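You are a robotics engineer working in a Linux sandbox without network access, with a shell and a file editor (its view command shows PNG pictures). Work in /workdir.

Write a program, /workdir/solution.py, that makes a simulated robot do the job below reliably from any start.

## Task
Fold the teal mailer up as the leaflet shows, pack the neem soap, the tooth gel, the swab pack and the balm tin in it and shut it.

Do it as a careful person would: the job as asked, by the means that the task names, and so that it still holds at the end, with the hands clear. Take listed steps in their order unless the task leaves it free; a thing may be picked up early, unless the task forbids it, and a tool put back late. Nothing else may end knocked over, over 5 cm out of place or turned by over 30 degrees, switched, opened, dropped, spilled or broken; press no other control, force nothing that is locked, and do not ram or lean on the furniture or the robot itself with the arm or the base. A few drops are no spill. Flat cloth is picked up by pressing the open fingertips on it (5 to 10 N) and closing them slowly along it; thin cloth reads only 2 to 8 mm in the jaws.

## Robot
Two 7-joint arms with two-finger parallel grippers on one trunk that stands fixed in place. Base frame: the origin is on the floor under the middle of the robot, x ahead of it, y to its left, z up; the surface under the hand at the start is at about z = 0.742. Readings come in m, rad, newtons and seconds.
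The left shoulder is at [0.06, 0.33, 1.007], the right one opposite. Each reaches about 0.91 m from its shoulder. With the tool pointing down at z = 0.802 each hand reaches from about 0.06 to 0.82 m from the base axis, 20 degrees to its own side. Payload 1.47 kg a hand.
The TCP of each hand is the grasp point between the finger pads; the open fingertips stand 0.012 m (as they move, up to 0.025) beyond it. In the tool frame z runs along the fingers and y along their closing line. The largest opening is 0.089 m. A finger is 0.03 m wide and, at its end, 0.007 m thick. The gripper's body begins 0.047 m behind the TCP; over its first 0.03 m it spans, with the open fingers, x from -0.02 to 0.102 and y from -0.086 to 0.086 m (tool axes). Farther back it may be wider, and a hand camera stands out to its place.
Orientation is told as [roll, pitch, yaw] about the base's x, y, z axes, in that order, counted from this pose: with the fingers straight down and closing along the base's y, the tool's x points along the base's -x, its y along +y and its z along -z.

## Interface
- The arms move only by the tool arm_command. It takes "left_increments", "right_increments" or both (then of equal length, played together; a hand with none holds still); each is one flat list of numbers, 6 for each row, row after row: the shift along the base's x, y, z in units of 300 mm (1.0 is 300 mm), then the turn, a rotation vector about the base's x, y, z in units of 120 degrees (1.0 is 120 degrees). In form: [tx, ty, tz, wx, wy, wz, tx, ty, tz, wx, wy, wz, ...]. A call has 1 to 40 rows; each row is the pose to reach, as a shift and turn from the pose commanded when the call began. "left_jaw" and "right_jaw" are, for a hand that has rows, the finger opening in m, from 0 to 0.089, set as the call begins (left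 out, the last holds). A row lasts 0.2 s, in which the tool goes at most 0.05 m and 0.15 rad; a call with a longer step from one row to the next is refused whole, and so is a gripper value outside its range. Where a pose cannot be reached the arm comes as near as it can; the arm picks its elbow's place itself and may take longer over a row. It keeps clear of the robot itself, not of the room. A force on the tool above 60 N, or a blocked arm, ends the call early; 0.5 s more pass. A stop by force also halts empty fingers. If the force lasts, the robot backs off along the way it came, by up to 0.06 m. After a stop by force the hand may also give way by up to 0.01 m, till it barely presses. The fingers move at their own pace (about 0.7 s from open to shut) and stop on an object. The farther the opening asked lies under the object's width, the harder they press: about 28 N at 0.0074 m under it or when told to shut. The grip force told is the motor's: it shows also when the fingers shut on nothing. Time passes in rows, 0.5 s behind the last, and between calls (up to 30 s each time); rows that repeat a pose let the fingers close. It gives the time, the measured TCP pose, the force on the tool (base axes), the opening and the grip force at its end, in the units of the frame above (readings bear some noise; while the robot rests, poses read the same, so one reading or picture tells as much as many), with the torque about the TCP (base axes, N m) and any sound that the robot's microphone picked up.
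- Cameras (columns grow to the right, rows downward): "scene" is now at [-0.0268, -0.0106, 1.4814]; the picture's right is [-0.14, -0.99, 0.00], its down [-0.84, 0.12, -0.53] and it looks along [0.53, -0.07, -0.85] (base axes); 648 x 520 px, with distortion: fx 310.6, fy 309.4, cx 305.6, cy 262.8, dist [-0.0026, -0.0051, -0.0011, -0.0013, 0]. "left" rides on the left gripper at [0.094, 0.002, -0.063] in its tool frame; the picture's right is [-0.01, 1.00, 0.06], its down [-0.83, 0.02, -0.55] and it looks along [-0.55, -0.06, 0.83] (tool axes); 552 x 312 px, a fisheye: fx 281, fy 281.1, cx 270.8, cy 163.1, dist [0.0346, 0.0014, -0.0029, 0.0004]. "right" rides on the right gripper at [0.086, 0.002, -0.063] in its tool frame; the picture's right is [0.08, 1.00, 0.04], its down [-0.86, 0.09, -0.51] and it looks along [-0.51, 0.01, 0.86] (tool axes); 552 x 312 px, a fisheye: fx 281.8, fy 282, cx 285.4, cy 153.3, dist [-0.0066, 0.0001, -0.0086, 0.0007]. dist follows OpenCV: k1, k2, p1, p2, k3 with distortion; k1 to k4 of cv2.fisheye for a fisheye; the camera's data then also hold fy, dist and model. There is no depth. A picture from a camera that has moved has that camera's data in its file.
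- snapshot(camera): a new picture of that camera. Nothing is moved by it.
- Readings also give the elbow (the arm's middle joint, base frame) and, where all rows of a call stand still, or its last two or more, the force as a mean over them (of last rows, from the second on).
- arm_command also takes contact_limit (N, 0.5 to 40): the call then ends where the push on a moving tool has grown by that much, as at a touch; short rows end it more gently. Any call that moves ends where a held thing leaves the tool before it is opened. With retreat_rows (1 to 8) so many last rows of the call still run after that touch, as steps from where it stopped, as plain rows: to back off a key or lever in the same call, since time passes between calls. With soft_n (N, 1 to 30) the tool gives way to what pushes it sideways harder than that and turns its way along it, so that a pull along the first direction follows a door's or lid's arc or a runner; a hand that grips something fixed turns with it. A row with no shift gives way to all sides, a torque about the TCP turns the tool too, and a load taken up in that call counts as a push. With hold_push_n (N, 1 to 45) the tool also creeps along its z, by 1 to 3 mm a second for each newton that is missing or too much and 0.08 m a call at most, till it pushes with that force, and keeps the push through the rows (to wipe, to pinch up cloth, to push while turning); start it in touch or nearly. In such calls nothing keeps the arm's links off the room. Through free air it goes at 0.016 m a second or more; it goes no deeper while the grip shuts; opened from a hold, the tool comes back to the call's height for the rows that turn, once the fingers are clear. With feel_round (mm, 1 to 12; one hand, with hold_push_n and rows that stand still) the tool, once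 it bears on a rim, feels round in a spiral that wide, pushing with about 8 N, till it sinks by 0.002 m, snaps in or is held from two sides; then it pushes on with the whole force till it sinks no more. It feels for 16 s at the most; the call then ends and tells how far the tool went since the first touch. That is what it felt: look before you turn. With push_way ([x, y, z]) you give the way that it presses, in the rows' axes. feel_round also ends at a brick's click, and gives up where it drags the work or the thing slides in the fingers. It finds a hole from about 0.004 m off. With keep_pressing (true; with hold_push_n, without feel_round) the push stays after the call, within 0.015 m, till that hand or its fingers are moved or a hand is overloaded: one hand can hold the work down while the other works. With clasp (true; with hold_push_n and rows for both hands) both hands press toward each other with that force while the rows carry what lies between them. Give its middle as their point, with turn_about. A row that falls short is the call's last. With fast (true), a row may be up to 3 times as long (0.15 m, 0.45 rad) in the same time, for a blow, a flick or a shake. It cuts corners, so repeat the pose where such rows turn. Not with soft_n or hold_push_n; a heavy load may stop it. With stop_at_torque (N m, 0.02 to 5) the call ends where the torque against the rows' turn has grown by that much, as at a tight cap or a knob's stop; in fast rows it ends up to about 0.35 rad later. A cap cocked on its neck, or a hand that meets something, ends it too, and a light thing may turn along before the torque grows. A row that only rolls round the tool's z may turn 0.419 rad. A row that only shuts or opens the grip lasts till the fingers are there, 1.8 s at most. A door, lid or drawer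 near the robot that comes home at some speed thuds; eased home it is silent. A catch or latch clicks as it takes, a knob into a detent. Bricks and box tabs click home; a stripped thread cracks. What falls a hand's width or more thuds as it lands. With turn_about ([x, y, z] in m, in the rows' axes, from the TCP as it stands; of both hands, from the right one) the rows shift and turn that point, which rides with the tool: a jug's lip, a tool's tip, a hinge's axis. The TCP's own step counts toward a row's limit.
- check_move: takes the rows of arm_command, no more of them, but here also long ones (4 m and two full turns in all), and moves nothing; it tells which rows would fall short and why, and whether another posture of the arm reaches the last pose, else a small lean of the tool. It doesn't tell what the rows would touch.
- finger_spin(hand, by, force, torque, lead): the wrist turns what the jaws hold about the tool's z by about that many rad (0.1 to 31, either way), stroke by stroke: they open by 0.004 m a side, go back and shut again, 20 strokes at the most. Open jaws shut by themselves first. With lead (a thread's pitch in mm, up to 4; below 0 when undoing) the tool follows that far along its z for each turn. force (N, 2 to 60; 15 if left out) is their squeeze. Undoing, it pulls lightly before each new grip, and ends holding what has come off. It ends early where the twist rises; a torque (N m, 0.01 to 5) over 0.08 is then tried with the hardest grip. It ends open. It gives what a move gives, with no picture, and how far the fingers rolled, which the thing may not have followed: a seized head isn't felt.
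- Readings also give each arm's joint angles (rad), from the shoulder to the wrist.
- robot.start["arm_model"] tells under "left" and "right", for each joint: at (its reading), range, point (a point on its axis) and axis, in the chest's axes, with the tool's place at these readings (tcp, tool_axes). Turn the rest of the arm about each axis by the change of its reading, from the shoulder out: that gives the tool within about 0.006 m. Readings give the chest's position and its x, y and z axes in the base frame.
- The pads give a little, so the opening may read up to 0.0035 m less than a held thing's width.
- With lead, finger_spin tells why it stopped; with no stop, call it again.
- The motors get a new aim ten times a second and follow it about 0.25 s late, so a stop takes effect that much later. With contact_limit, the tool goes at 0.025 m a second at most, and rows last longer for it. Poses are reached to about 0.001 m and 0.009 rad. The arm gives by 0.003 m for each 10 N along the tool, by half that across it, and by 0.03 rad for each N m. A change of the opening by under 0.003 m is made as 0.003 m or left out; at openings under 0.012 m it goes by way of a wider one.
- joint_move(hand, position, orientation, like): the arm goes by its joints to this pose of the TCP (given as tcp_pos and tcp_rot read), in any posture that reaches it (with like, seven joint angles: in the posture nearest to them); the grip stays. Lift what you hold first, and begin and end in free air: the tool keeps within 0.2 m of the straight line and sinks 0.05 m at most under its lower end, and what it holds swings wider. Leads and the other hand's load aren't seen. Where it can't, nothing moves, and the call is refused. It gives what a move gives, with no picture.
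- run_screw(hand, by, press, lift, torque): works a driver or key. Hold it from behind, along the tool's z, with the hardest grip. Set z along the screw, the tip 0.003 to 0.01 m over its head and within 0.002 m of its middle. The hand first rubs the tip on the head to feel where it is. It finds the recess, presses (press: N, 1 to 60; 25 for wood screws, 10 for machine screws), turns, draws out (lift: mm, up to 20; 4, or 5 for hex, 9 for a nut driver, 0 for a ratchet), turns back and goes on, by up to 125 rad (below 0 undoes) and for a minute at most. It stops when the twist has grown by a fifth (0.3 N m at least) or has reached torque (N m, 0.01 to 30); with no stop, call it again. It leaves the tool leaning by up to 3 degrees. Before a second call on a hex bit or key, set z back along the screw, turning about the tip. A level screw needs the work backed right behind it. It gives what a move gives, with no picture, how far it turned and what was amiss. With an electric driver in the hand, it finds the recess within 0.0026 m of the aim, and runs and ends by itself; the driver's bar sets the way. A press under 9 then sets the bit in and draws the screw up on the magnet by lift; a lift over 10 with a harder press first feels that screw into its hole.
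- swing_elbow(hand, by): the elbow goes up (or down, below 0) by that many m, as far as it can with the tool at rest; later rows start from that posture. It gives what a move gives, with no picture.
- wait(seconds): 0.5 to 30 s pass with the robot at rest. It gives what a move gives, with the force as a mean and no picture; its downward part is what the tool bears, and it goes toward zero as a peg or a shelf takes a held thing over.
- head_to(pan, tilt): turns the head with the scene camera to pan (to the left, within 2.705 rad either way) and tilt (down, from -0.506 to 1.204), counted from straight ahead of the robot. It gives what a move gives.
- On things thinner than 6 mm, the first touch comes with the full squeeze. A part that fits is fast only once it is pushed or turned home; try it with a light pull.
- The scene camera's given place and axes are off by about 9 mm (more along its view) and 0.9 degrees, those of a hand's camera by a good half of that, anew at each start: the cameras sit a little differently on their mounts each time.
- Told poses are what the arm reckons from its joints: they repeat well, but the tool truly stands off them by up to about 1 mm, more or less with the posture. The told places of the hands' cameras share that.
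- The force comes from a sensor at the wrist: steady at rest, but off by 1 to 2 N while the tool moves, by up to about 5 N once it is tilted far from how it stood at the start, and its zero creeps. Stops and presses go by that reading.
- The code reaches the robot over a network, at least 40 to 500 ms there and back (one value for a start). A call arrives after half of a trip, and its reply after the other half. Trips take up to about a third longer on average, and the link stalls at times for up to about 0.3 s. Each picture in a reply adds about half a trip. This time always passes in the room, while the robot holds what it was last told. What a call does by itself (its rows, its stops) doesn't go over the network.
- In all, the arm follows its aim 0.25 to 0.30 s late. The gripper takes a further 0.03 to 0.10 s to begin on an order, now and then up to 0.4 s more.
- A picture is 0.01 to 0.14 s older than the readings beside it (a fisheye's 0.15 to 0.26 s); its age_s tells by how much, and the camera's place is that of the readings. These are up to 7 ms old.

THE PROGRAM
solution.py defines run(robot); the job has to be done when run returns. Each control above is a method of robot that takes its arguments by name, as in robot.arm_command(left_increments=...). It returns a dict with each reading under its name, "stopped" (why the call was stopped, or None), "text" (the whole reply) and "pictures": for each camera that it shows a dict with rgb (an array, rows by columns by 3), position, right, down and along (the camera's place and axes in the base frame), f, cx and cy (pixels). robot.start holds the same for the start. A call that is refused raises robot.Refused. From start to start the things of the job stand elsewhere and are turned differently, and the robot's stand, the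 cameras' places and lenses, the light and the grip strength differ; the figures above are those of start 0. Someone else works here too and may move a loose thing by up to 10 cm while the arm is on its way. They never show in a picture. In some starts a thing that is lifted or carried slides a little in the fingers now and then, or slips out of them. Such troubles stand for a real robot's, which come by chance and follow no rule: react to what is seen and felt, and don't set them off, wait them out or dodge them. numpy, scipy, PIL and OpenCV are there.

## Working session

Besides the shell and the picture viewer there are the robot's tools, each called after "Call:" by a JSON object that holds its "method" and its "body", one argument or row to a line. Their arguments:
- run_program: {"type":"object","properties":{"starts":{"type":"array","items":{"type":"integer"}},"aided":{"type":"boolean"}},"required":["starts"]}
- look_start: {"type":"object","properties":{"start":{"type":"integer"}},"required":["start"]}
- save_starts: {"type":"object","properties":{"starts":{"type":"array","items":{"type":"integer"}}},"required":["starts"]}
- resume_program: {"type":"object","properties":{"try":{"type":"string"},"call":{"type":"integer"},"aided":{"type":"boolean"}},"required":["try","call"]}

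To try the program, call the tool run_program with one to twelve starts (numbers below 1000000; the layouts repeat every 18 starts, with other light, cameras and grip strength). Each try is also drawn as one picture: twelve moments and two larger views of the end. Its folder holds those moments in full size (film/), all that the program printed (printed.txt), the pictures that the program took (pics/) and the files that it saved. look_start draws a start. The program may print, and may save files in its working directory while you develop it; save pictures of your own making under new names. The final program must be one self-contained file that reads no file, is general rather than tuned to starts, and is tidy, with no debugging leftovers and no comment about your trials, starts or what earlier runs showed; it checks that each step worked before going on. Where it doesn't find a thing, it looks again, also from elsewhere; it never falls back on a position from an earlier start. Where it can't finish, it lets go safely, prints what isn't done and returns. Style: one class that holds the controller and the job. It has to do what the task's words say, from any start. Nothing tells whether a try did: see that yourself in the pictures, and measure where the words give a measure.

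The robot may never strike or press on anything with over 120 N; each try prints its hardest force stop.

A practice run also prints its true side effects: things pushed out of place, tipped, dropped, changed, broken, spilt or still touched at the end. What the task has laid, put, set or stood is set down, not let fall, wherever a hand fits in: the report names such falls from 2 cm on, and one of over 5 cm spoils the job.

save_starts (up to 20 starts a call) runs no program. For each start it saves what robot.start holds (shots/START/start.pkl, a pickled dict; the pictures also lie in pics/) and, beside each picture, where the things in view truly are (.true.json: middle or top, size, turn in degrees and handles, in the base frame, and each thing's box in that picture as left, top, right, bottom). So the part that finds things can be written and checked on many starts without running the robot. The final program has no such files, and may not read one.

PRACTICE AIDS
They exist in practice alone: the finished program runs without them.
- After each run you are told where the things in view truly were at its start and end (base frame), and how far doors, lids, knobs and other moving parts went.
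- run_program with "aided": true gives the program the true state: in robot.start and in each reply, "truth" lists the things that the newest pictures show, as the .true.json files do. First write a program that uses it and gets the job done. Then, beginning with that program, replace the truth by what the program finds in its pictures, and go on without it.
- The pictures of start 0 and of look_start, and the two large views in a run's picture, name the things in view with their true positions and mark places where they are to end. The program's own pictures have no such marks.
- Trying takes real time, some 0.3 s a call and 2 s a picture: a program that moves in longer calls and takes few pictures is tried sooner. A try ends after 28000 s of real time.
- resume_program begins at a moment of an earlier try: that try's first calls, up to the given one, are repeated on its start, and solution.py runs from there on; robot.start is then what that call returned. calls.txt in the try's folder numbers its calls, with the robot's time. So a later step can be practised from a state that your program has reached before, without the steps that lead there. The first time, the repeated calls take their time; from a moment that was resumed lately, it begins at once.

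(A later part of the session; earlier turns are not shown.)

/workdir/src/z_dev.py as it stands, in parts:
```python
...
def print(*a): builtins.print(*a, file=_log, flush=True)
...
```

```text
truly, at the end (base frame, m): teal mailer right wall top middle [0.477, -0.098, 0.795], turned to 92.3 degrees (shut 90.0, open 0.0); teal mailer left wall top middle [0.467, 0.092, 0.795], turned to 92.3 degrees (shut 90.0, open 0.0); teal mailer right front ear middle [0.447, -0.1, 0.769], turned to 89.4 degrees (shut 90.0, open 0.0); teal mailer right outer wall middle [0.477, -0.102, 0.771], turned to 89.4 degrees (shut 90.0, open 0.0); teal mailer left outer wall middle [0.467, 0.095, 0.771], turned to 89.4 degrees (shut 90.0, open 0.0); teal mailer right inner wall middle [0.476, -0.095, 0.771], turned to 86.9 degrees (shut 90.0, open 0.0); teal mailer right lid wing middle [0.476, -0.09, 0.775], turned to 90.2 degrees (shut 90.0, open 0.0); teal mailer left inner wall middle [0.467, 0.088, 0.771], turned to 86.9 degrees (shut 90.0, open 0.0)
truly, parts that move: teal mailer left lid wing turns from 90 (shut) to 0 (open) degrees: 0 at the start, 0 to 152.6 on the way, 90.6 at the end; teal mailer front wall turns from 90 (shut) to 0 (open) degrees: 0 at the start, 0 to 142.7 on the way, 89.4 at the end; teal mailer tuck flap turns from 90 (shut) to 0 (open) degrees: -0 at the start, -0.7 to 105.8 on the way, 87.9 at the end; teal mailer lid turns from 90 (shut) to 0 (open) degrees: -0 at the start, -4.3 to 91.5 on the way, 91.5 at the end; teal mailer right front ear turns from 90 (shut) to 0 (open) degrees: -0 at the start, -18.2 to 158.6 on the way, 89.4 at the end; teal mailer left back ear turns from 90 (shut) to 0 (open) degrees: 0 at the start, -33.7 to 153.9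 on the way, 89.4 at the end; teal mailer back wall turns from 90 (shut) to 0 (open) degrees: -0 at the start, -0 to 149.8 on the way, 91.1 at the end; teal mailer left front ear turns from 90 (shut) to 0 (open) degrees: -0 at the start, -18.2 to 155.3 on the way, 89.4 at the end

start 115: the program ran to its end; ended at 1058 s after 583 calls; force stops 0; side effects: none; picture: runs/070_start115/film.png
truly, at the start (base frame, m): teal mailer middle [0.523, 0.037, 0.749], turned -119.0 degrees; neem soap middle [0.715, 0.269, 0.757], turned 110.0 degrees; teal mailer inside top [0.527, 0.035, 0.75], turned -119.0 degrees; tooth gel middle [0.549, 0.265, 0.757], turned 90.0 degrees; swab pack middle [0.467, -0.315, 0.757], turned 147.0 degrees; balm tin middle [0.661, -0.312, 0.757], turned 76.0 degrees; teal mailer right inner wall middle [0.438, -0.119, 0.749], turned to 0.0 degrees (shut 90.0, open 0.0); teal mailer right wall top middle [0.451, -0.095, 0.749], turned to 0.0 degrees (shut 90.0, open 0.0); teal mailer right back ear middle [0.533, -0.102, 0.749], turned to 0.0 degrees (shut 90.0, open 0.0); teal mailer right outer wall middle [0.464, -0.071, 0.749], turned to 0.0 degrees (shut 90.0, open 0.0); teal mailer right lid wing middle [0.608, -0.128, 0.749], turned to 0.0 degrees (shut 90.0, open 0.0); teal mailer right front ear middle [0.4, -0.03, 0.749], turned to -0.0 degrees (shut 90.0, open 0.0); teal mailer back wall middle [0.591, 0.0, 0.749], turned to -0.0 degrees (shut 90.0, open 0.0); teal mailer lid middle [0.657, -0.036, 0.749], turned to -0.0 degrees (shut 90.0, open 0.0); teal mailer left front ear middle [0.513, 0.177, 0.749], turned to -0.0 degrees (shut 90.0, open 0.0); teal mailer front wall middle [0.456, 0.074, 0.749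], turned to -0.0 degrees (shut 90.0, open 0.0)
truly, at the end (base frame, m): teal mailer inside top [0.493, 0.0, 0.75], turned -88.0 degrees; teal mailer left wall top middle [0.486, 0.095, 0.798], turned to 92.3 degrees (shut 90.0, open 0.0); teal mailer right wall top middle [0.493, -0.095, 0.798], turned to 92.3 degrees (shut 90.0, open 0.0); teal mailer right front ear middle [0.463, -0.096, 0.772], turned to 89.4 degrees (shut 90.0, open 0.0); teal mailer left outer wall middle [0.486, 0.098, 0.774], turned to 89.4 degrees (shut 90.0, open 0.0); teal mailer right outer wall middle [0.493, -0.099, 0.774], turned to 89.4 degrees (shut 90.0, open 0.0); teal mailer left inner wall middle [0.486, 0.091, 0.774], turned to 86.9 degrees (shut 90.0, open 0.0); teal mailer right inner wall middle [0.493, -0.092, 0.774], turned to 86.8 degrees (shut 90.0, open 0.0); teal mailer right lid wing middle [0.493, -0.088, 0.778], turned to 88.7 degrees (shut 90.0, open 0.0)
truly, parts that move: teal mailer right inner wall turns from 90 (shut) to 0 (open) degrees: 0 at the start, 0 to 108.8 on the way, 86.8 at the end; teal mailer right wall top turns from 90 (shut) to 0 (open) degrees: 0 at the start, 0 to 98.5 on the way, 92.3 at the end; teal mailer right back ear turns from 90 (shut) to 0 (open) degrees: 0 at the start, -71.9 to 155.8 on the way, 89.4 at the end; teal mailer right outer wall turns from 90 (shut) to 0 (open) degrees: 0 at the start, 0 to 90.5 on the way, 89.4 at the end; teal mailer right lid wing turns from 90 (shut) to 0 (open) degrees: 0 at the start, 0 to 152.4 on the way, 88.7 at the end; teal mailer right front ear turns from 90 (shut) to 0 (open) degrees: -0 at the start, -21.4 to 156.5 on the way, 89.4 at the end; teal mailer back wall turns from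 90 (shut) to 0 (open) degrees: -0 at the start, -0 to 160.9 on the way, 91.1 at the end; teal mailer lid turns from 90 (shut) to 0 (open) degrees: -0 at the start, -4.5 to 91.5 on the way, 91.5 at the end

start 116: the program ran to its end; ended at 1180 s after 600 calls; force stops 0; side effects: none; picture: runs/070_start116/film.png
truly, at the start (base frame, m): teal mailer middle [0.424, -0.01, 0.748], turned -100.0 degrees; neem soap middle [0.438, 0.278, 0.756], turned 152.0 degrees; teal mailer inside top [0.428, -0.011, 0.749], turned -100.0 degrees; tooth gel middle [0.451, -0.266, 0.756], turned -178.0 degrees; swab pack middle [0.518, 0.429, 0.755], turned 98.0 degrees; balm tin middle [0.615, -0.248, 0.755], turned -75.0 degrees; teal mailer right inner wall middle [0.393, -0.186, 0.748], turned to 0.0 degrees (shut 90.0, open 0.0); teal mailer right back ear middle [0.478, -0.139, 0.748], turned to 0.0 degrees (shut 90.0, open 0.0); teal mailer right wall top middle [0.398, -0.159, 0.748], turned to 0.0 degrees (shut 90.0, open 0.0); teal mailer right outer wall middle [0.403, -0.131, 0.748], turned to 0.0 degrees (shut 90.0, open 0.0); teal mailer right lid wing middle [0.557, -0.139, 0.748], turned to 0.0 degrees (shut 90.0, open 0.0); teal mailer left inner wall middle [0.454, 0.166, 0.748], turned to 0.0 degrees (shut 90.0, open 0.0); teal mailer left wall top middle [0.449, 0.139, 0.748], turned to 0.0 degrees (shut 90.0, open 0.0); teal mailer right front ear middle [0.329, -0.113, 0.748], turned to -0.0 degrees (shut 90.0, open 0.0); teal mailer left front ear middle [0.369, 0.119, 0.748], turned to -0.0 degrees (shut 90.0, open 0.0); teal mailer left outer wall middle [0.445, 0.111, 0.748], turned to 0.0 degrees (shut 90.0, open 0.0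)
truly, at the end (base frame, m): teal mailer inside top [0.471, -0.002, 0.749], turned -90.0 degrees; teal mailer right wall top middle [0.468, -0.097, 0.797], turned to 92.4 degrees (shut 90.0, open 0.0); teal mailer left wall top middle [0.466, 0.094, 0.797], turned to 93.3 degrees (shut 90.0, open 0.0); teal mailer right outer wall middle [0.468, -0.1, 0.772], turned to 89.4 degrees (shut 90.0, open 0.0); teal mailer left outer wall middle [0.466, 0.097, 0.772], turned to 89.4 degrees (shut 90.0, open 0.0); teal mailer right inner wall middle [0.468, -0.093, 0.772], turned to 86.8 degrees (shut 90.0, open 0.0); teal mailer right lid wing middle [0.468, -0.088, 0.777], turned to 90.7 degrees (shut 90.0, open 0.0); teal mailer left inner wall middle [0.466, 0.09, 0.772], turned to 85.8 degrees (shut 90.0, open 0.0)
truly, parts that move: teal mailer right inner wall turns from 90 (shut) to 0 (open) degrees: 0 at the start, 0 to 108.5 on the way, 86.8 at the end; teal mailer right back ear turns from 90 (shut) to 0 (open) degrees: 0 at the start, -58.2 to 156.6 on the way, 89.4 at the end; teal mailer right wall top turns from 90 (shut) to 0 (open) degrees: 0 at the start, 0 to 98.4 on the way, 92.4 at the end; teal mailer right outer wall turns from 90 (shut) to 0 (open) degrees: 0 at the start, 0 to 90.6 on the way, 89.4 at the end; teal mailer right lid wing turns from 90 (shut) to 0 (open) degrees: 0 at the start, 0 to 152.3 on the way, 90.7 at the end; teal mailer left inner wall turns from 90 (shut) to 0 (open) degrees: 0 at the start, 0 to 108.3 on the way, 85.8 at the end; teal mailer left wall top turns from 90 (shut) to 0 (open) degrees: 0 at the start, -0.2 to 98.3 on the way, 93.3 at the end; teal mailer right front ear turns from 90 (shut) to 0 (open) degrees: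 -0 at the start, -27.9 to 155.1 on the way, 89.4 at the end

start 119: the program ran to its end; ended at 1212 s after 655 calls; force stops 0; side effects: none; picture: runs/070_start119/film.png
truly, at the start (base frame, m): teal mailer middle [0.612, 0.01, 0.746], turned 114.0 degrees; neem soap middle [0.496, 0.353, 0.754], turned 29.0 degrees; teal mailer inside top [0.609, 0.009, 0.747], turned 114.0 degrees; tooth gel middle [0.605, 0.283, 0.754], turned 81.0 degrees; swab pack middle [0.683, -0.278, 0.753], turned 5.0 degrees; balm tin middle [0.51, -0.364, 0.753], turned -120.0 degrees; teal mailer left lid wing middle [0.515, -0.148, 0.746], turned to 0.0 degrees (shut 90.0, open 0.0); teal mailer tuck flap middle [0.408, -0.082, 0.746], turned to -0.0 degrees (shut 90.0, open 0.0); teal mailer right inner wall middle [0.539, 0.173, 0.746], turned to 0.0 degrees (shut 90.0, open 0.0); teal mailer lid middle [0.473, -0.052, 0.746], turned to -0.0 degrees (shut 90.0, open 0.0); teal mailer left back ear middle [0.592, -0.128, 0.746], turned to 0.0 degrees (shut 90.0, open 0.0); teal mailer right back ear middle [0.495, 0.086, 0.746], turned to 0.0 degrees (shut 90.0, open 0.0); teal mailer right wall top middle [0.55, 0.148, 0.746], turned to 0.0 degrees (shut 90.0, open 0.0); teal mailer right lid wing middle [0.429, 0.042, 0.746], turned to 0.0 degrees (shut 90.0, open 0.0); teal mailer right outer wall middle [0.562, 0.122, 0.746], turned to 0.0 degrees (shut 90.0, open 0.0); teal mailer back wall middle [0.542, -0.022, 0.746], turned to -0.0 degrees (shut 90.0, open 0.0)
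truly, at the end (base frame, m): teal mailer middle [0.507, -0.003, 0.746], turned -89.0 degrees; teal mailer inside top [0.511, -0.003, 0.747], turned -89.0 degrees; teal mailer right wall top middle [0.509, -0.098, 0.795], turned to 89.9 degrees (shut 90.0, open 0.0); teal mailer right front ear middle [0.478, -0.099, 0.769], turned to 89.4 degrees (shut 90.0, open 0.0); teal mailer left wall top middle [0.506, 0.092, 0.795], turned to 90.2 degrees (shut 90.0, open 0.0); teal mailer right outer wall middle [0.509, -0.102, 0.771], turned to 89.4 degrees (shut 90.0, open 0.0); teal mailer left outer wall middle [0.506, 0.095, 0.771], turned to 89.4 degrees (shut 90.0, open 0.0); teal mailer right inner wall middle [0.509, -0.095, 0.771], turned to 89.3 degrees (shut 90.0, open 0.0); teal mailer right lid wing middle [0.509, -0.089, 0.775], turned to 92.6 degrees (shut 90.0, open 0.0); teal mailer left inner wall middle [0.506, 0.088, 0.771], turned to 89.0 degrees (shut 90.0, open 0.0)
truly, parts that move: teal mailer left lid wing turns from 90 (shut) to 0 (open) degrees: 0 at the start, 0 to 155 on the way, 92 at the end; teal mailer tuck flap turns from 90 (shut) to 0 (open) degrees: -0 at the start, -0 to 110.7 on the way, 87.9 at the end; teal mailer right inner wall turns from 90 (shut) to 0 (open) degrees: 0 at the start, 0 to 108.7 on the way, 89.3 at the end; teal mailer lid turns from 90 (shut) to 0 (open) degrees: -0 at the start, -3.7 to 91.5 on the way, 91.5 at the end; teal mailer left back ear turns from 90 (shut) to 0 (open) degrees: 0 at the start, -48.2 to 157.3 on the way, 89.4 at the end; teal mailer right back ear turns from 90 (shut) to 0 (open) degrees: 0 at the start, -48.2 to 158.1 on the way, 89.4 at the end; teal mailer right wall top turns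 from 90 (shut) to 0 (open) degrees: 0 at the start, 0 to 98.5 on the way, 89.9 at the end; teal mailer right lid wing turns from 90 (shut) to 0 (open) degrees: 0 at the start, 0 to 155.9 on the way, 92.6 at the end

start 122: the program ran to its end; ended at 1171 s after 639 calls; force stops 0; side effects: none; picture: runs/070_start122/film.png
truly, at the start (base frame, m): teal mailer middle [0.453, -0.065, 0.732], turned -63.0 degrees; neem soap middle [0.355, -0.4, 0.741], turned -89.0 degrees; teal mailer inside top [0.457, -0.063, 0.734], turned -63.0 degrees; tooth gel middle [0.536, 0.314, 0.741], turned -144.0 degrees; swab pack middle [0.545, -0.289, 0.74], turned 166.0 degrees; balm tin middle [0.349, 0.164, 0.739], turned 13.0 degrees; teal mailer left back ear middle [0.468, 0.074, 0.732], turned to 0.0 degrees (shut 90.0, open 0.0); teal mailer right inner wall middle [0.533, -0.224, 0.732], turned to 0.0 degrees (shut 90.0, open 0.0); teal mailer left lid wing middle [0.543, 0.098, 0.732], turned to 0.0 degrees (shut 90.0, open 0.0); teal mailer right front ear middle [0.439, -0.204, 0.732], turned to -0.0 degrees (shut 90.0, open 0.0); teal mailer right wall top middle [0.521, -0.199, 0.732], turned to 0.0 degrees (shut 90.0, open 0.0); teal mailer left outer wall middle [0.398, 0.045, 0.732], turned to -0.0 degrees (shut 90.0, open 0.0); teal mailer left wall top middle [0.385, 0.07, 0.732], turned to 0.0 degrees (shut 90.0, open 0.0); teal mailer right outer wall middle [0.509, -0.175, 0.732], turned to -0.0 degrees (shut 90.0, open 0.0); teal mailer left inner wall middle [0.373, 0.094, 0.732], turned to 0.0 degrees (shut 90.0, open 0.0); teal mailer back wall middle [0.522, -0.03, 0.732], turned to -0.0 degrees (shut 90.0, open 0.0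)
truly, at the end (base frame, m): teal mailer middle [0.442, -0.001, 0.732], turned -88.0 degrees; teal mailer inside top [0.446, -0.001, 0.734], turned -88.0 degrees; teal mailer left wall top middle [0.438, 0.094, 0.781], turned to 92.3 degrees (shut 90.0, open 0.0); teal mailer right wall top middle [0.446, -0.097, 0.781], turned to 92.3 degrees (shut 90.0, open 0.0); teal mailer left outer wall middle [0.438, 0.097, 0.757], turned to 89.4 degrees (shut 90.0, open 0.0); teal mailer right outer wall middle [0.446, -0.1, 0.757], turned to 89.4 degrees (shut 90.0, open 0.0); teal mailer left inner wall middle [0.438, 0.09, 0.757], turned to 86.8 degrees (shut 90.0, open 0.0); teal mailer right inner wall middle [0.445, -0.093, 0.757], turned to 86.9 degrees (shut 90.0, open 0.0); teal mailer right lid wing middle [0.446, -0.088, 0.761], turned to 91.4 degrees (shut 90.0, open 0.0)
truly, parts that move: teal mailer left back ear turns from 90 (shut) to 0 (open) degrees: 0 at the start, -67.5 to 158.3 on the way, 89.4 at the end; teal mailer right inner wall turns from 90 (shut) to 0 (open) degrees: 0 at the start, 0 to 108.5 on the way, 86.9 at the end; teal mailer left lid wing turns from 90 (shut) to 0 (open) degrees: 0 at the start, 0 to 152.3 on the way, 89.9 at the end; teal mailer right front ear turns from 90 (shut) to 0 (open) degrees: -0 at the start, -23.4 to 152.4 on the way, 89.4 at the end; teal mailer right wall top turns from 90 (shut) to 0 (open) degrees: 0 at the start, 0 to 98.4 on the way, 92.3 at the end; teal mailer left outer wall turns from 90 (shut) to 0 (open) degrees: -0 at the start, -0.1 to 90.6 on the way, 89.4 at the end; teal mailer left wall top turns from 90 (shut) to 0 (open) degrees: 0 at the start, -0.2 to 98.4 on the way, 92.3 at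 the end; teal mailer right outer wall turns from 90 (shut) to 0 (open) degrees: -0 at the start, -0 to 90.6 on the way, 89.4 at the end

start 123: the program ran to its end; ended at 1191 s after 624 calls; force stops 0; side effects: none; picture: runs/070_start123/film.png
truly, at the start (base frame, m): teal mailer middle [0.469, -0.039, 0.742], turned 88.0 degrees; neem soap middle [0.455, 0.294, 0.75], turned -30.0 degrees; teal mailer inside top [0.465, -0.039, 0.743], turned 88.0 degrees; tooth gel middle [0.391, -0.293, 0.75], turned -124.0 degrees; swab pack middle [0.336, -0.252, 0.749], turned 68.0 degrees; balm tin middle [0.501, 0.23, 0.749], turned 120.0 degrees; teal mailer left wall top middle [0.464, -0.19, 0.742], turned to 0.0 degrees (shut 90.0, open 0.0); teal mailer left inner wall middle [0.463, -0.217, 0.742], turned to 0.0 degrees (shut 90.0, open 0.0); teal mailer left back ear middle [0.39, -0.154, 0.742], turned to 0.0 degrees (shut 90.0, open 0.0); teal mailer left outer wall middle [0.465, -0.162, 0.742], turned to -0.0 degrees (shut 90.0, open 0.0); teal mailer left lid wing middle [0.312, -0.139, 0.742], turned to 0.0 degrees (shut 90.0, open 0.0); teal mailer right inner wall middle [0.475, 0.139, 0.742], turned to 0.0 degrees (shut 90.0, open 0.0); teal mailer left front ear middle [0.541, -0.159, 0.742], turned to -0.0 degrees (shut 90.0, open 0.0); teal mailer right wall top middle [0.474, 0.112, 0.742], turned to 0.0 degrees (shut 90.0, open 0.0); teal mailer right back ear middle [0.397, 0.081, 0.742], turned to 0.0 degrees (shut 90.0, open 0.0); teal mailer right outer wall middle [0.473, 0.084, 0.742], turned to -0.0 degrees (shut 90.0, open 0.0)
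truly, at the end (base frame, m): teal mailer inside top [0.477, -0.001, 0.743], turned -88.0 degrees; teal mailer right wall top middle [0.476, -0.097, 0.791], turned to 92.3 degrees (shut 90.0, open 0.0); teal mailer left wall top middle [0.47, 0.094, 0.791], turned to 92.4 degrees (shut 90.0, open 0.0); teal mailer right outer wall middle [0.477, -0.1, 0.767], turned to 89.4 degrees (shut 90.0, open 0.0); teal mailer left outer wall middle [0.47, 0.097, 0.767], turned to 89.4 degrees (shut 90.0, open 0.0); teal mailer right inner wall middle [0.476, -0.093, 0.767], turned to 86.8 degrees (shut 90.0, open 0.0); teal mailer left inner wall middle [0.47, 0.09, 0.767], turned to 86.7 degrees (shut 90.0, open 0.0); teal mailer right lid wing middle [0.476, -0.088, 0.771], turned to 91.9 degrees (shut 90.0, open 0.0)
truly, parts that move: teal mailer left wall top turns from 90 (shut) to 0 (open) degrees: 0 at the start, -0.2 to 98.4 on the way, 92.4 at the end; teal mailer left inner wall turns from 90 (shut) to 0 (open) degrees: 0 at the start, 0 to 108.6 on the way, 86.7 at the end; teal mailer left back ear turns from 90 (shut) to 0 (open) degrees: 0 at the start, -35.9 to 154.9 on the way, 89.4 at the end; teal mailer left outer wall turns from 90 (shut) to 0 (open) degrees: -0 at the start, -0.1 to 90.6 on the way, 89.4 at the end; teal mailer left lid wing turns from 90 (shut) to 0 (open) degrees: 0 at the start, 0 to 153.9 on the way, 91.6 at the end; teal mailer right inner wall turns from 90 (shut) to 0 (open) degrees: 0 at the start, 0 to 108.6 on the way, 86.8 at the end; teal mailer left front ear turns from 90 (shut) to 0 (open) degrees: -0 at the start, -20.5 to 154.7 on the way, 89.4 at the end; teal mailer right wall top turns from 90 (shut) to 0 (open)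 degrees: 0 at the start, 0 to 98.5 on the way, 92.3 at the end
```

```bash
cd /workdir && ./ls_ 12; n=$(grep "## fold_ears -1" runs/070_start108/log.txt | sed -E 's/.*call ([0-9]+).*/\1/'); ./lx 070_start108 $((n-3)) $((n+85)) 170
```

```text
== runs/070_start108 ## end call 437 t=924
      1 LETGO the left wall did not lock [fold_side:1133]
      4 LETGO the left wall did not roll over [fold_side:1122, roll_side:1106]
      1 Stopped: the left wall did not roll over.  Not done: locking the left wall, locking the right wall, packing the swab pack, packing the neem soap, pack
== runs/070_start109 ## end call 571 t=1182
      1 The mailer is folded, packed and shut.
== runs/070_start110 ## end call 613 t=1256
      1 LETGO the jaws did not take the balm tin [fold_front:931, slide_to_brink:876, make_room:824, park:809, pick:741, squeeze:766]
      1 LETGO the front wall does not stand [fold_front:945]
      1 The mailer is folded, packed and shut.
== runs/070_start113 ## end call 622 t=1338
      1 LETGO the jaws did not take the swab pack [fold_front:931, slide_to_brink:876, make_room:824, park:809, pick:741, squeeze:766]
      1 The mailer is folded, packed and shut.
== runs/070_start114 ## end call 639 t=1177
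      1 LETGO the jaws did not take the balm tin [fold_front:931, slide_to_brink:876, make_room:824, park:809, pick:741, squeeze:766]
      1 LETGO stopped in row 8 (right hand): the held thing left the tool; the commanded pose is now the measured one [fold_front:931, slide_to_brink:876, mak
      1 The mailer is folded, packed and shut.
== runs/070_start115 ## end call 583 t=1058
      1 The mailer is folded, packed and shut.
== runs/070_start116 ## end call 600 t=1180
      1 The mailer is folded, packed and shut.
== runs/070_start119 ## end call 655 t=1212
      1 LETGO the swab pack could not be made out [pack:1236, stow:1168, pick:736, look_at:728]
      1 LETGO the right hand met something on its way [pack:1236, stow:1168, pick:740]
      1 LETGO stopped in row 12 (left hand): the held thing left the tool; the commanded pose is now the measured one [pack:1236, stow:1176]
      1 The mailer is folded, packed and shut.
== runs/070_start122 ## end call 639 t=1171
      1 LETGO the jaws did not take the balm tin [fold_front:931, slide_to_brink:876, make_room:824, park:809, pick:741, squeeze:766]
      1 The mailer is folded, packed and shut.
== runs/070_start123 ## end call 624 t=1191
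      1 The mailer is folded, packed and shut.
== runs/070_start21 ## end call 601 t=1218
      1 The mailer is folded, packed and shut.
== runs/070_start22 ## end call 638 t=1339
      1 LETGO the jaws did not take the balm tin [fold_front:931, slide_to_brink:876, make_room:824, park:809, pick:741, squeeze:766]
      1 LETGO the front wall does not stand [fold_front:945]
      1 The mailer is folded, packed and shut.
225 inspect L[-241,-0,123]F[1,3,2]w88 R[241,0,124]F[0,0,3]w88 
  locate 228 [470.8   0] -0.2 err [-0.2  0] -0.2 [87, 87, 89] 
## fold_ears -1 call 228 t=467
229 take_front joint R[236,-0,130]F[0,0,2]w88 
230 take_front R[230,-0,120]F[0,0,2]w39 
  locate 231 [470.9   0] -0.2 87 err [-0.1  0] -0.2 [87] 
232 take_front R[30,-54,70]F[0,0,2]w39 
233 take_front R[30,-53,26]F[0,0,2]w39 
234 take_front R[30,-53,25]F[0,0,2]w3g20 BW=86 FW=88
  locate 235 [470.4   0] -0.1 66 err [-1.6  0] -0.1 [86] 
236 take_front R[29,-51,25]F[1,-1,6]w3g21 
237 raise_side joint L[-237,-0,129]F[1,2,1]w88 
238 raise_side R[34,-53,36]F[0,0,3]w3g20 M[1,1,17]y0t8 Row=7
239 raise_side L[-202,-3,14]F[1,2,1]w0g18 
240 raise_side R[28,-51,25]F[3,-2,10]w3g20 Liw=6 Low=12 Lwt=7 Row=1
241 raise_side L[-85,-2,85]F[-2,1,1]w0g17 Liw=13 Low=91 Lwt=27
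242 raise_side L[-213,-3,47]F[1,2,1]w0g18 Liw=1 Low=46 Lwt=11
243 right_back joint L[-230,-0,119]F[1,3,1]w0g18 
244 right_back L[-100,95,105]F[0,3,2]w0g18 
245 right_back L[-100,69,104]F[1,3,1]w0g18 BW=91
246 right_back L[-230,0,120]F[1,3,2]w0g18 
247 roll_side joint L[-229,-0,119]w0g18 
248 roll_side L[-222,-7,62]w36 
249 roll_side L[-123,-7,93]w36 Liw=3 Low=87 Lwt=14
250 roll_side L[-90,-7,52]F[0,1,2]w36 Liw=11 Lwt=86
251 roll_side L[-90,-8,20]F[1,1,2]w36g1 Liw=48 Lwt=98
252 roll_side L[-86,-8,23]F[0,1,2]w36 Liw=40
253 roll_side L[-85,-8,10]F[2,1,0]w44g1 Lbe=90 Liw=46
254 roll_side L[-84,-7,8]w36g4 Liw=52
255 roll_side L[-87,-7,8]F[-2,1,-1]w28g4 M[-1,4,5]y0t3 FW=90 Liw=78 Lwt=80
256 roll_side L[-91,-8,9]w19g3 FW=92 Liw=90 Low=89
257 roll_side L[-96,-8,10]F[-2,1,-3]w9g17 M[-1,3,6]y0t5 Liw=110 Lwt=70
258 roll_side L[-95,-7,9]F[-6,-2,8]w10g17 M[1,3,5]y-1t4 
259 fold_side L[-94,-7,12]w25 M[-1,3,2]y0t0 FW=87 Liw=93 Lwt=74
260 fold_side L[-95,-8,63]w24 R[28,-51,25]F[-1,0,7]w3g20 Lfe=89 Liw=62 Low=51 Lwt=56
261 fold_side L[-94,-8,60]w0g19 
262 fold_side L[-92,-6,52]F[-4,-7,25]w0g17 Lbe=92 Lfe=99 Liw=70 Low=54 Lwt=52
263 fold_side L[-230,0,119]w0g19 Lfe=90
264 leave_front R[29,-53,23]F[0,0,2]w30 FW=84
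265 leave_front R[230,-0,119]F[0,0,2]w30 Liw=62 Low=51
266 inspect joint R[229,-0,119]F[0,0,3]w30 
267 inspect joint L[-230,-0,119]F[1,4,2]w0g19 
268 inspect L[-241,0,124]F[1,3,2]w88 R[241,-0,124]F[1,0,3]w88 
  locate 271 [472.3   0] -0.1 err [-0.7 -0] -0.1 [91, 51, 57, 45] 
LETGO the left wall did not lock ['fold_side:1133']
272 release R[241,-2,124]F[1,0,3]w88 
273 let_go R[326,-2,194]F[0,0,3]w88 
274 release L[-240,-2,124]F[1,3,2]w88 
275 let_go L[-325,-3,194]F[1,3,2]w88 
276 let_go joint R[400,-131,247]w88 
277 let_go joint L[-399,-133,247]w88 
the left wall did not lock; trying again
278 inspect joint R[240,-0,123]F[0,0,3]w88 
279 inspect joint L[-241,0,123]F[1,4,2]w88 
280 inspect L[-241,0,123]F[1,3,2]w88 R[240,-0,124]F[0,0,3]w88 
  locate 283 [472.3   1. ] -0.1 err [-0.7  0. ] -0.1 [91, 51, 56, 45] 
284 take_front joint R[236,-0,130]F[0,-1,3]w88 
285 take_front R[229,-0,120]F[0,-1,2]w40 
  locate 286 [472.5   0] 0.0 89 err [-0.5 -0] 0.0 [91] 
287 take_front R[30,-54,70]F[0,0,2]w40 
288 take_front R[31,-52,25]F[0,0,2]w40 
289 take_front R[30,-52,25]F[0,0,2]w3g20 BW=90 FW=88
  locate 290 [473.2   1] 0.3 68/68 err [-0.8  0] 0.3 [90] 
291 take_front R[29,-53,25]F[1,0,5]w3g21 
292 right_back joint L[-239,-0,127]F[0,3,2]w88 
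293 right_back L[-99,94,105]F[1,3,1]w0g18 
294 right_back L[-100,70,105]F[1,3,1]w0g19 
295 right_back L[-230,-0,120]F[1,3,2]w0g18 
296 roll_side joint L[-230,0,120]w0g18 
297 roll_side L[-222,-7,62]w36 
298 roll_side L[-90,-7,57]w36 
299 roll_side L[-90,-7,52]w36 Low=50 Lwt=56
300 roll_side L[-90,-5,23]F[-3,2,9]w41g3 M[3,1,2]y-1t0 Lbe=101 Lfe=103 Lwt=60
301 roll_side L[-87,-7,26]F[-3,-1,5]w41g2 Lbe=104 Lfe=107
302 roll_side L[-87,-5,13]F[-3,2,5]w50g2 Low=51
303 roll_side L[-85,-6,11]F[-3,1,5]w40g2 Lbe=109 Lfe=112 Low=53
304 roll_side L[-86,-6,12]F[0,1,5]w33g5 Lbe=96 Lfe=100
305 roll_side L[-89,-7,12]F[2,1,5]w30g9 Lbe=92 Lfe=84 Liw=65 Low=47 Lwt=58
306 roll_side L[-94,-7,12]F[1,0,4]w30g10 Liw=67 Low=41
307 roll_side L[-93,-6,11]F[-2,-3,14]w30g8 Lfe=91
LETGO the left wall did not roll over ['fold_side:1122', 'roll_side:1106']
308 release R[30,-54,23]F[0,0,3]w17 Lfe=94 Low=42
309 let_go R[82,-56,137]F[0,0,2]w17 
310 release L[-92,-6,15]F[0,0,5]w50g1 Lfe=84 Low=38
311 let_go L[-95,-17,135]w44 M[-3,-1,2]y0t0 Liw=62 Low=40 Lwt=56
312 let_go joint R[400,-129,235]w17 FW=84
313 let_go joint L[-400,-130,236]w44 
the left wall did not roll over; trying again
```

```bash
cd /workdir && cat > tmp/t11.py <<'E'
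import re,glob,sys
for d in sorted(d for p in sys.argv[1:] for d in glob.glob(f'/workdir/runs/{p}*')):
    A={}; M=''; out=[]; prev=None
    for l in open(d+'/log.txt'):
        for k,v in re.findall(r'(\w+)=(-?\d+)',l): A[k]=int(v)
        m=re.search(r'M\[(-?\d+),(-?\d+),(-?\d+)\]y-?\d+t(\d+)',l)
        if m: M=f'z{m[3]}t{m[4]}'
        m=re.match(r'(\d+) (\w+):\d+ (\w+)',l)
        if not m: continue
        if m[2]=='roll_side':
            if m[3]=='joint': h=re.search(r' ([LR])\[',l)[1]; out=[]
            g=re.search(h+r'\[[^]]*,([-\d.]+)\]F\[[^]]*,(-?\d+)\]w(\d+)g(\d+)',l)
            out.append(f"{A.get(h+'wt')}/{A.get(h+'iw')} {M} g{g[4]}")
        elif prev=='roll_side': print(d[-12:],h,' | '.join(out[-7:]),'||',A.get(h+'wt'),A.get(h+'iw'),'BW',A['BW'],'FW',A['FW'])
        prev=m[2]
E
python3 tmp/t11.py 070 069
```

```text
/069_start10 L 98/46 z1t0 g1 | 98/52 z3t1 g4 | 80/79 z6t4 g3 | 74/95 z6t4 g2 | 74/95 z6t4 g2 | 70/110 z4t3 g23 | 72/108 z4t3 g24 || 78 101 BW 89 FW 88
/069_start10 R 98/40 z1t0 g0 | 98/47 z1t0 g0 | 98/52 z1t0 g1 | 98/59 z1t0 g2 | 79/89 z1t0 g4 | 71/109 z1t0 g24 | 71/109 z1t0 g24 || 78 101 BW 89 FW 90
/069_start13 L 98/49 z1t0 g0 | 98/52 z1t0 g1 | 84/74 z1t0 g1 | 86/74 z1t0 g0 | 78/90 z1t0 g2 | 76/104 z1t0 g27 | 76/104 z1t0 g26 || 80 99 BW 88 FW 88
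/069_start13 R 95/42 z1t0 g0 | 99/46 z1t0 g0 | 99/50 z1t0 g1 | 99/60 z1t0 g3 | 79/90 z1t0 g4 | 71/109 z1t0 g28 | 71/109 z1t0 g28 || 78 101 BW 88 FW 90
/069_start17 L 99/48 z1t0 g0 | 99/48 z1t0 g0 | 99/52 z1t0 g0 | 99/60 z1t0 g1 | 77/92 z1t0 g4 | 71/109 z1t0 g28 | 71/109 z1t0 g28 || 78 101 BW 92 FW 88
/069_start17 R 99/47 z1t0 g1 | 99/47 z1t0 g0 | 99/52 z1t0 g0 | 99/62 z1t0 g3 | 80/88 z1t0 g4 | 73/108 z1t0 g28 | 73/108 z1t0 g28 || 78 100 BW 92 FW 90
/069_start21 L 98/42 z2t0 g0 | 98/48 z2t0 g0 | 98/51 z2t0 g1 | 98/61 z2t0 g4 | 77/92 z2t0 g6 | 71/109 z2t0 g28 | 71/109 z2t0 g28 || 77 102 BW 90 FW 88
/069_start21 R 97/43 z1t0 g0 | 98/48 z1t0 g0 | 98/52 z1t0 g0 | 98/60 z1t0 g2 | 78/92 z1t0 g3 | 71/109 z1t0 g23 | 71/109 z2t0 g23 || 76 103 BW 90 FW 90
/069_start27 L 98/51 z2t0 g0 | 98/51 z2t0 g0 | 89/70 z2t0 g1 | 70/105 z2t0 g0 | 70/105 z2t0 g0 | 70/109 z3t0 g28 | 72/109 z3t0 g28 || 77 102 BW 91 FW 88
/069_start27 R 98/42 z2t0 g0 | 98/49 z2t0 g1 | 98/52 z2t0 g1 | 98/60 z2t0 g2 | 78/91 z2t0 g5 | 72/108 z2t0 g28 | 72/108 z2t0 g28 || 78 102 BW 91 FW 90
/069_start28 L 98/41 z1t0 g0 | 98/48 z1t0 g1 | 98/51 z1t0 g3 | 98/60 z1t0 g2 | 78/92 z1t0 g5 | 72/108 z1t0 g22 | 72/108 z1t0 g22 || 78 101 BW 91 FW 88
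/069_start28 R 98/42 z1t0 g1 | 98/48 z1t0 g0 | 98/52 z1t0 g1 | 98/60 z1t0 g3 | 77/92 z1t0 g6 | 73/107 z1t0 g22 | 73/107 z1t0 g22 || 78 100 BW 90 FW 90
/069_start30 L 96/44 z2t0 g0 | 98/47 z2t0 g1 | 98/51 z2t0 g0 | 98/60 z2t0 g2 | 77/93 z2t0 g1 | 72/108 z2t0 g23 | 72/108 z2t0 g23 || 79 100 BW 90 FW 88
/069_start30 R 96/43 z2t0 g0 | 98/46 z2t0 g0 | 98/51 z2t0 g1 | 98/60 z2t0 g3 | 78/92 z2t0 g2 | 72/108 z2t0 g23 | 72/108 z2t0 g23 || 78 101 BW 90 FW 90
/069_start34 L 98/49 z2t0 g0 | 98/52 z2t0 g0 | 98/60 z2t0 g1 | 70/104 z2t0 g0 | 70/104 z2t0 g0 | 70/109 z2t0 g27 | 70/109 z2t0 g28 || 76 103 BW 91 FW 88
/069_start34 R 98/49 z2t0 g1 | 98/52 z2t0 g1 | 98/60 z2t0 g2 | 71/103 z2t0 g0 | 71/103 z2t0 g0 | 71/109 z2t0 g28 | 71/109 z2t0 g28 || 76 103 BW 91 FW 90
/069_start39 L 98/41 z1t0 g0 | 98/49 z1t0 g0 | 98/51 z1t0 g0 | 98/60 z1t0 g2 | 80/88 z1t0 g2 | 72/108 z1t0 g21 | 72/108 z1t0 g21 || 77 102 BW 90 FW 88
/069_start39 R 98/44 z1t0 g1 | 98/51 z1t0 g0 | 98/54 z1t0 g0 | 98/61 z2t0 g1 | 81/87 z2t0 g5 | 71/109 z2t0 g23 | 71/109 z2t0 g24 || 77 102 BW 90 FW 90
s/069_start4 L 96/46 z1t0 g0 | 98/46 z1t0 g0 | 98/51 z1t0 g0 | 98/61 z1t0 g3 | 76/94 z1t0 g3 | 72/109 z1t0 g27 | 72/109 z1t0 g27 || 78 101 BW 91 FW 88
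s/069_start4 R 99/45 z1t0 g0 | 99/45 z1t0 g0 | 99/51 z1t0 g2 | 99/60 z1t0 g3 | 76/95 z1t0 g1 | 72/108 z1t0 g27 | 72/108 z1t0 g27 || 78 101 BW 91 FW 90
s/069_start9 L 98/47 z1t0 g1 | 98/50 z1t0 g1 | 98/50 z1t0 g1 | 98/60 z1t0 g3 | 77/92 z1t0 g5 | 72/109 z1t0 g28 | 72/109 z1t0 g28 || 78 101 BW 91 FW 88Traceback (most recent call last):
  File "/workdir/tmp/t11.py", line 13, in <module>
    out.append(f"{A.get(h+'wt')}/{A.get(h+'iw')} {M} g{g[4]}")
                                                       ~^^^
TypeError: 'NoneType' object is not subscriptable
```

```bash
cd /workdir && sed -i 's/g{g\[4\]}/g{g and g[4]}/' tmp/t11.py && python3 tmp/t11.py 070 067 066 | grep -E "z[3-9]t|108 L" | cut -c1-190; echo; n=$(grep "## fold_ears -1" runs/069_start10/log.txt | sed -E 's/.*call ([0-9]+).*/\1/'); ./lx 069_start10 $((n+19)) $((n+37)) 170;  n=$(grep "## fold_ears -1" runs/069_start28/log.txt | sed -E 's/.*call ([0-9]+).*/\1/'); ./lx 069_start28 $((n+19)) $((n+37)) 170
```

```text
/066_start10 L 98/40 z1t0 g0 | 98/46 z1t0 g1 | 98/52 z1t0 g4 | 80/80 z5t3 g3 | 80/90 z5t3 g2 | 71/109 z5t3 g24 | 71/109 z2t1 g24 || 78 101 BW 90 FW 88
/066_start15 L 98/48 z2t0 g2 | 98/51 z3t0 g4 | 98/60 z2t0 g2 | 70/105 z2t0 g0 | 70/105 z2t0 g0 | 72/108 z2t0 g28 | 72/108 z2t0 g28 || 77 102 BW 91 FW 88
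070_start108 L 98/40 z2t0 g0 | 98/46 z2t0 g1 | 98/52 z2t0 g4 | 80/78 z5t3 g4 | 80/90 z5t3 g3 | 70/110 z6t5 g17 | 70/110 z5t4 g17 || 74 93 BW 91 FW 87
070_start108 L 60/62 z2t0 g2 | 60/62 z2t0 g2 | 60/62 z2t0 g2 | 60/62 z2t0 g5 | 58/65 z2t0 g9 | 58/67 z2t0 g10 | 58/67 z2t0 g8 || 58 67 BW 90 FW 88
070_start108 L 62/62 z2t0 g2 | 62/62 z2t0 g3 | 62/62 z2t0 g2 | 60/62 z2t0 g5 | 60/64 z2t0 g9 | 60/64 z2t0 g8 | 58/67 z2t0 g9 || 58 67 BW 93 FW 88
070_start108 L 60/64 z2t0 g7 | 56/69 z2t0 g7 | 56/69 z2t0 g6 | 56/69 z2t0 g6 | 56/69 z2t0 g6 | 56/69 z2t0 g6 | 56/69 z2t0 g6 || 56 69 BW 93 FW 86
070_start108 L 63/62 z2t0 g2 | 63/62 z2t0 g1 | 61/62 z2t0 g2 | 61/62 z2t0 g8 | 59/64 z2t0 g9 | 59/64 z2t0 g9 | 54/70 z2t0 g8 || 54 70 BW 91 FW 88
070_start113 R 98/41 z2t0 g1 | 98/48 z2t0 g0 | 98/52 z3t1 g4 | 84/75 z5t2 g4 | 67/101 z5t2 g5 | 72/108 z5t2 g23 | 72/108 z3t1 g23 || 77 102 BW 90 FW 90
070_start114 R 98/48 z2t0 g1 | 98/52 z3t1 g2 | 81/79 z3t1 g0 | 81/79 z3t1 g1 | 78/91 z3t1 g3 | 72/108 z3t1 g28 | 72/108 z3t1 g28 || 77 102 BW 89 FW 90
/070_start22 R 98/46 z1t0 g1 | 98/51 z3t1 g3 | 74/86 z3t1 g2 | 74/86 z3t1 g2 | 66/103 z3t1 g2 | 74/106 z3t1 g21 | 74/106 z3t1 g21 || 79 100 BW 87 FW 90

237 roll_side joint L[-229,-0,120]w0g20 
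238 roll_side L[-222,-8,61]w36 
239 roll_side L[-123,-8,92]w36 Liw=3 Low=87 Lwt=14
240 roll_side L[-89,-7,52]F[0,-1,2]w36 Liw=11 Lwt=85
241 roll_side L[-90,-8,20]F[1,-1,2]w36 Liw=48 Lwt=98
242 roll_side L[-86,-8,24]w36 Lbe=89 Liw=40
243 roll_side L[-85,-8,9]F[2,-1,0]w44g1 Liw=46
244 roll_side L[-84,-8,9]w36g4 M[-1,2,3]y0t1 BW=89 Liw=52
245 roll_side L[-87,-7,9]w28g3 M[-1,2,6]y0t4 FW=91 Liw=79 Lwt=80
246 roll_side L[-91,-7,9]F[-1,-1,-2]w18g2 R[29,-51,25]F[-2,1,6]w3g21 Liw=95 Low=89 Lwt=74 STOP held thing left the tool; 
247 roll_side L[-92,-8,8]F[2,-1,2]w18g2 R[28,-51,25]F[-3,0,7]w3g21 
248 roll_side L[-96,-8,8]w9g23 M[-1,1,4]y0t3 Liw=110 Lwt=70
249 roll_side L[-95,-7,6]F[-2,-2,8]w9g24 Liw=108 Lwt=72
250 fold_side L[-95,-8,10]w24 FW=88 Liw=101 Lwt=78
251 fold_side L[-95,-8,63]w24 
252 fold_side L[-95,-8,59]w0g18 
253 fold_side L[-93,-5,52]F[-3,-8,26]w0g18 Liw=88 Low=91 Lwt=93 heard: click, click
254 fold_side L[-230,-0,118]w0g18 
255 leave_front R[29,-53,23]F[-2,1,-1]w30 
235 roll_side joint L[-229,-0,120]w0g18 
236 roll_side L[-223,-8,62]w36 
237 roll_side L[-123,-7,92]w36 Liw=3 Low=87 Lwt=14
238 roll_side L[-89,-7,52]F[0,1,3]w36g1 Liw=10 Lwt=87
239 roll_side L[-90,-8,20]F[0,0,3]w36 Liw=50 Low=88 Lwt=98
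240 roll_side L[-85,-8,24]w36 Lfe=89 Liw=41
241 roll_side L[-85,-8,10]F[2,0,0]w44g1 R[28,-51,25]F[-1,0,5]w3g20 Liw=48
242 roll_side L[-83,-8,8]w36g3 Liw=51
243 roll_side L[-88,-8,8]w26g2 Liw=60
244 roll_side L[-91,-7,9]w18g5 Liw=92 Lwt=78
245 roll_side L[-95,-7,9]w9g22 Liw=108 Lwt=72
246 roll_side L[-94,-6,9]F[-3,-2,9]w10g22 
247 fold_side L[-95,-8,12]w24 Liw=101 Lwt=78
248 fold_side L[-94,-7,63]w24 
249 fold_side L[-94,-8,60]w0g17 
250 fold_side L[-92,-6,52]F[-4,-8,26]w0g17 Liw=87 Low=91 Lwt=94 heard: click, click
251 fold_side L[-230,-0,119]w0g17 BW=90
252 leave_front R[30,-52,23]w30 
253 leave_front R[228,0,119]w30 
```

```bash
cd /workdir && for r in 110 22; do n=$(grep -B3 -m1 "LETGO the front" runs/070_start$r/log.txt | grep -oE "^[0-9]+" | tail -1); ./lx 070_start$r $((n-16)) $((n+18)) 170 | grep -vE "joint|let_go"; echo; done
```

```text
  locate 119 [459.3  32] -0.8 98 err [-1.7  0] 0.2 [0] 
122 fold_front L[5,10,25]w0g23 
123 fold_front L[4,7,5]F[-6,-8,26]w0g22 
  locate 124 [459.2  32] -0.7 84 err [-1.8  0] 0.3 [0] 
126 fold_front R[20,-121,10]w0g23 
127 fold_front R[20,-120,-29]w0g22 
128 fold_front L[5,9,5]F[-4,-4,23]w0g23 R[18,-30,28]F[5,-7,9]w0g22 M[1,4,1]y-0t0 FW=142 Lfe=-17 Rfe=-17
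129 fold_front R[18,-30,28]F[4,-6,7]w0g22 Lfe=-19 Rfe=-19
130 fold_front R[23,-85,31]w0g22 FW=83 Lfe=-6 Rfe=-6
131 fold_front L[5,10,106]w0g23 R[42,-94,110]w0g23 
  locate 134 [461.4  31] -0.2 err [-0.6 -0] 0.8 [0, 57, 0, 0] 
LETGO the front wall does not stand ['fold_front:945']
the front wall does not stand; trying again
  locate 135 [461.3  31] -0.2 93 err [-0.7 -0] 0.8 [0] 
138 fold_front L[5,10,26]w0g22 
139 fold_front L[4,7,6]F[-6,-8,26]w0g23 
  locate 140 [461.2  31] -0.1 81 err [-0.8 -0] 0.9 [0] 
142 fold_front R[21,-122,10]w0g23 
143 fold_front R[20,-120,-29]w0g23 
144 fold_front R[18,-32,25]F[4,-8,10]w0g22 FW=147 Lfe=-28 Rfe=-28
145 fold_front R[18,-32,25]F[4,-7,9]w0g22 
146 fold_front R[22,-84,30]w0g23 FW=87 Lfe=-12 Rfe=-12
147 fold_front L[4,10,106]w0g22 R[43,-94,110]w0g22 
  locate 150 [462.4  31] -0.3 err [-0.6  0] 0.7 [0, 81, -11, -11] 
## fold_front call 150 t=295

  locate 140 [418.6  14] -2.1 98 err [-1.4 -0] -0.1 [0] 
143 fold_front L[5,10,26]w0g13 
144 fold_front L[6,8,6]F[-4,-5,25]w0g13 M[1,3,1]y0t0 
  locate 145 [420.1  13] -2.0 85 err [-1.9 -0] -0.0 [0] 
147 fold_front R[20,-122,11]w0g18 
148 fold_front R[20,-120,-29]w0g18 
149 fold_front L[6,10,5]F[-1,1,22]w0g13 R[16,-31,25]F[2,-5,10]w0g16 M[2,6,1]y2t0 FW=142 Lfe=-16 Rfe=-16
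150 fold_front R[16,-31,25]F[2,-4,9]w0g16 
151 fold_front R[23,-86,30]w0g18 FW=83 Lfe=-5 Rfe=-5
152 fold_front L[5,10,106]w0g13 R[43,-95,111]w0g18 
  locate 155 [420.2  13] -1.1 err [-1.8 -0] -0.1 [0, 59, 0, 0] 
LETGO the front wall does not stand ['fold_front:945']
the front wall does not stand; trying again
  locate 156 [420.1  13] -1.1 93/93 err [-1.9 -0] -0.1 [0] 
159 fold_front L[5,10,26]w0g13 
160 fold_front L[6,8,6]F[-4,-5,26]w0g13 
  locate 161 [421.1  12] -1.0 82 err [-1.9 -0] -0.0 [0] 
163 fold_front R[21,-122,10]w0g18 
164 fold_front R[20,-120,-29]w0g18 
165 fold_front L[6,8,5]F[-2,-3,25]w0g13 R[17,-32,25]F[3,-5,10]w0g16 FW=145 Lfe=-24 Rfe=-24
166 fold_front R[17,-32,25]F[2,-4,9]w0g16 Lfe=-26 Rfe=-26
167 fold_front R[23,-85,31]w0g18 FW=86 Lfe=-11 Rfe=-11
168 fold_front L[5,10,106]w0g13 R[43,-96,111]w0g18 
  locate 171 [420.3  13] -1.2 err [-1.7 -0] -0.2 [0, 81, -8, -9] 
## fold_front call 171 t=334
```

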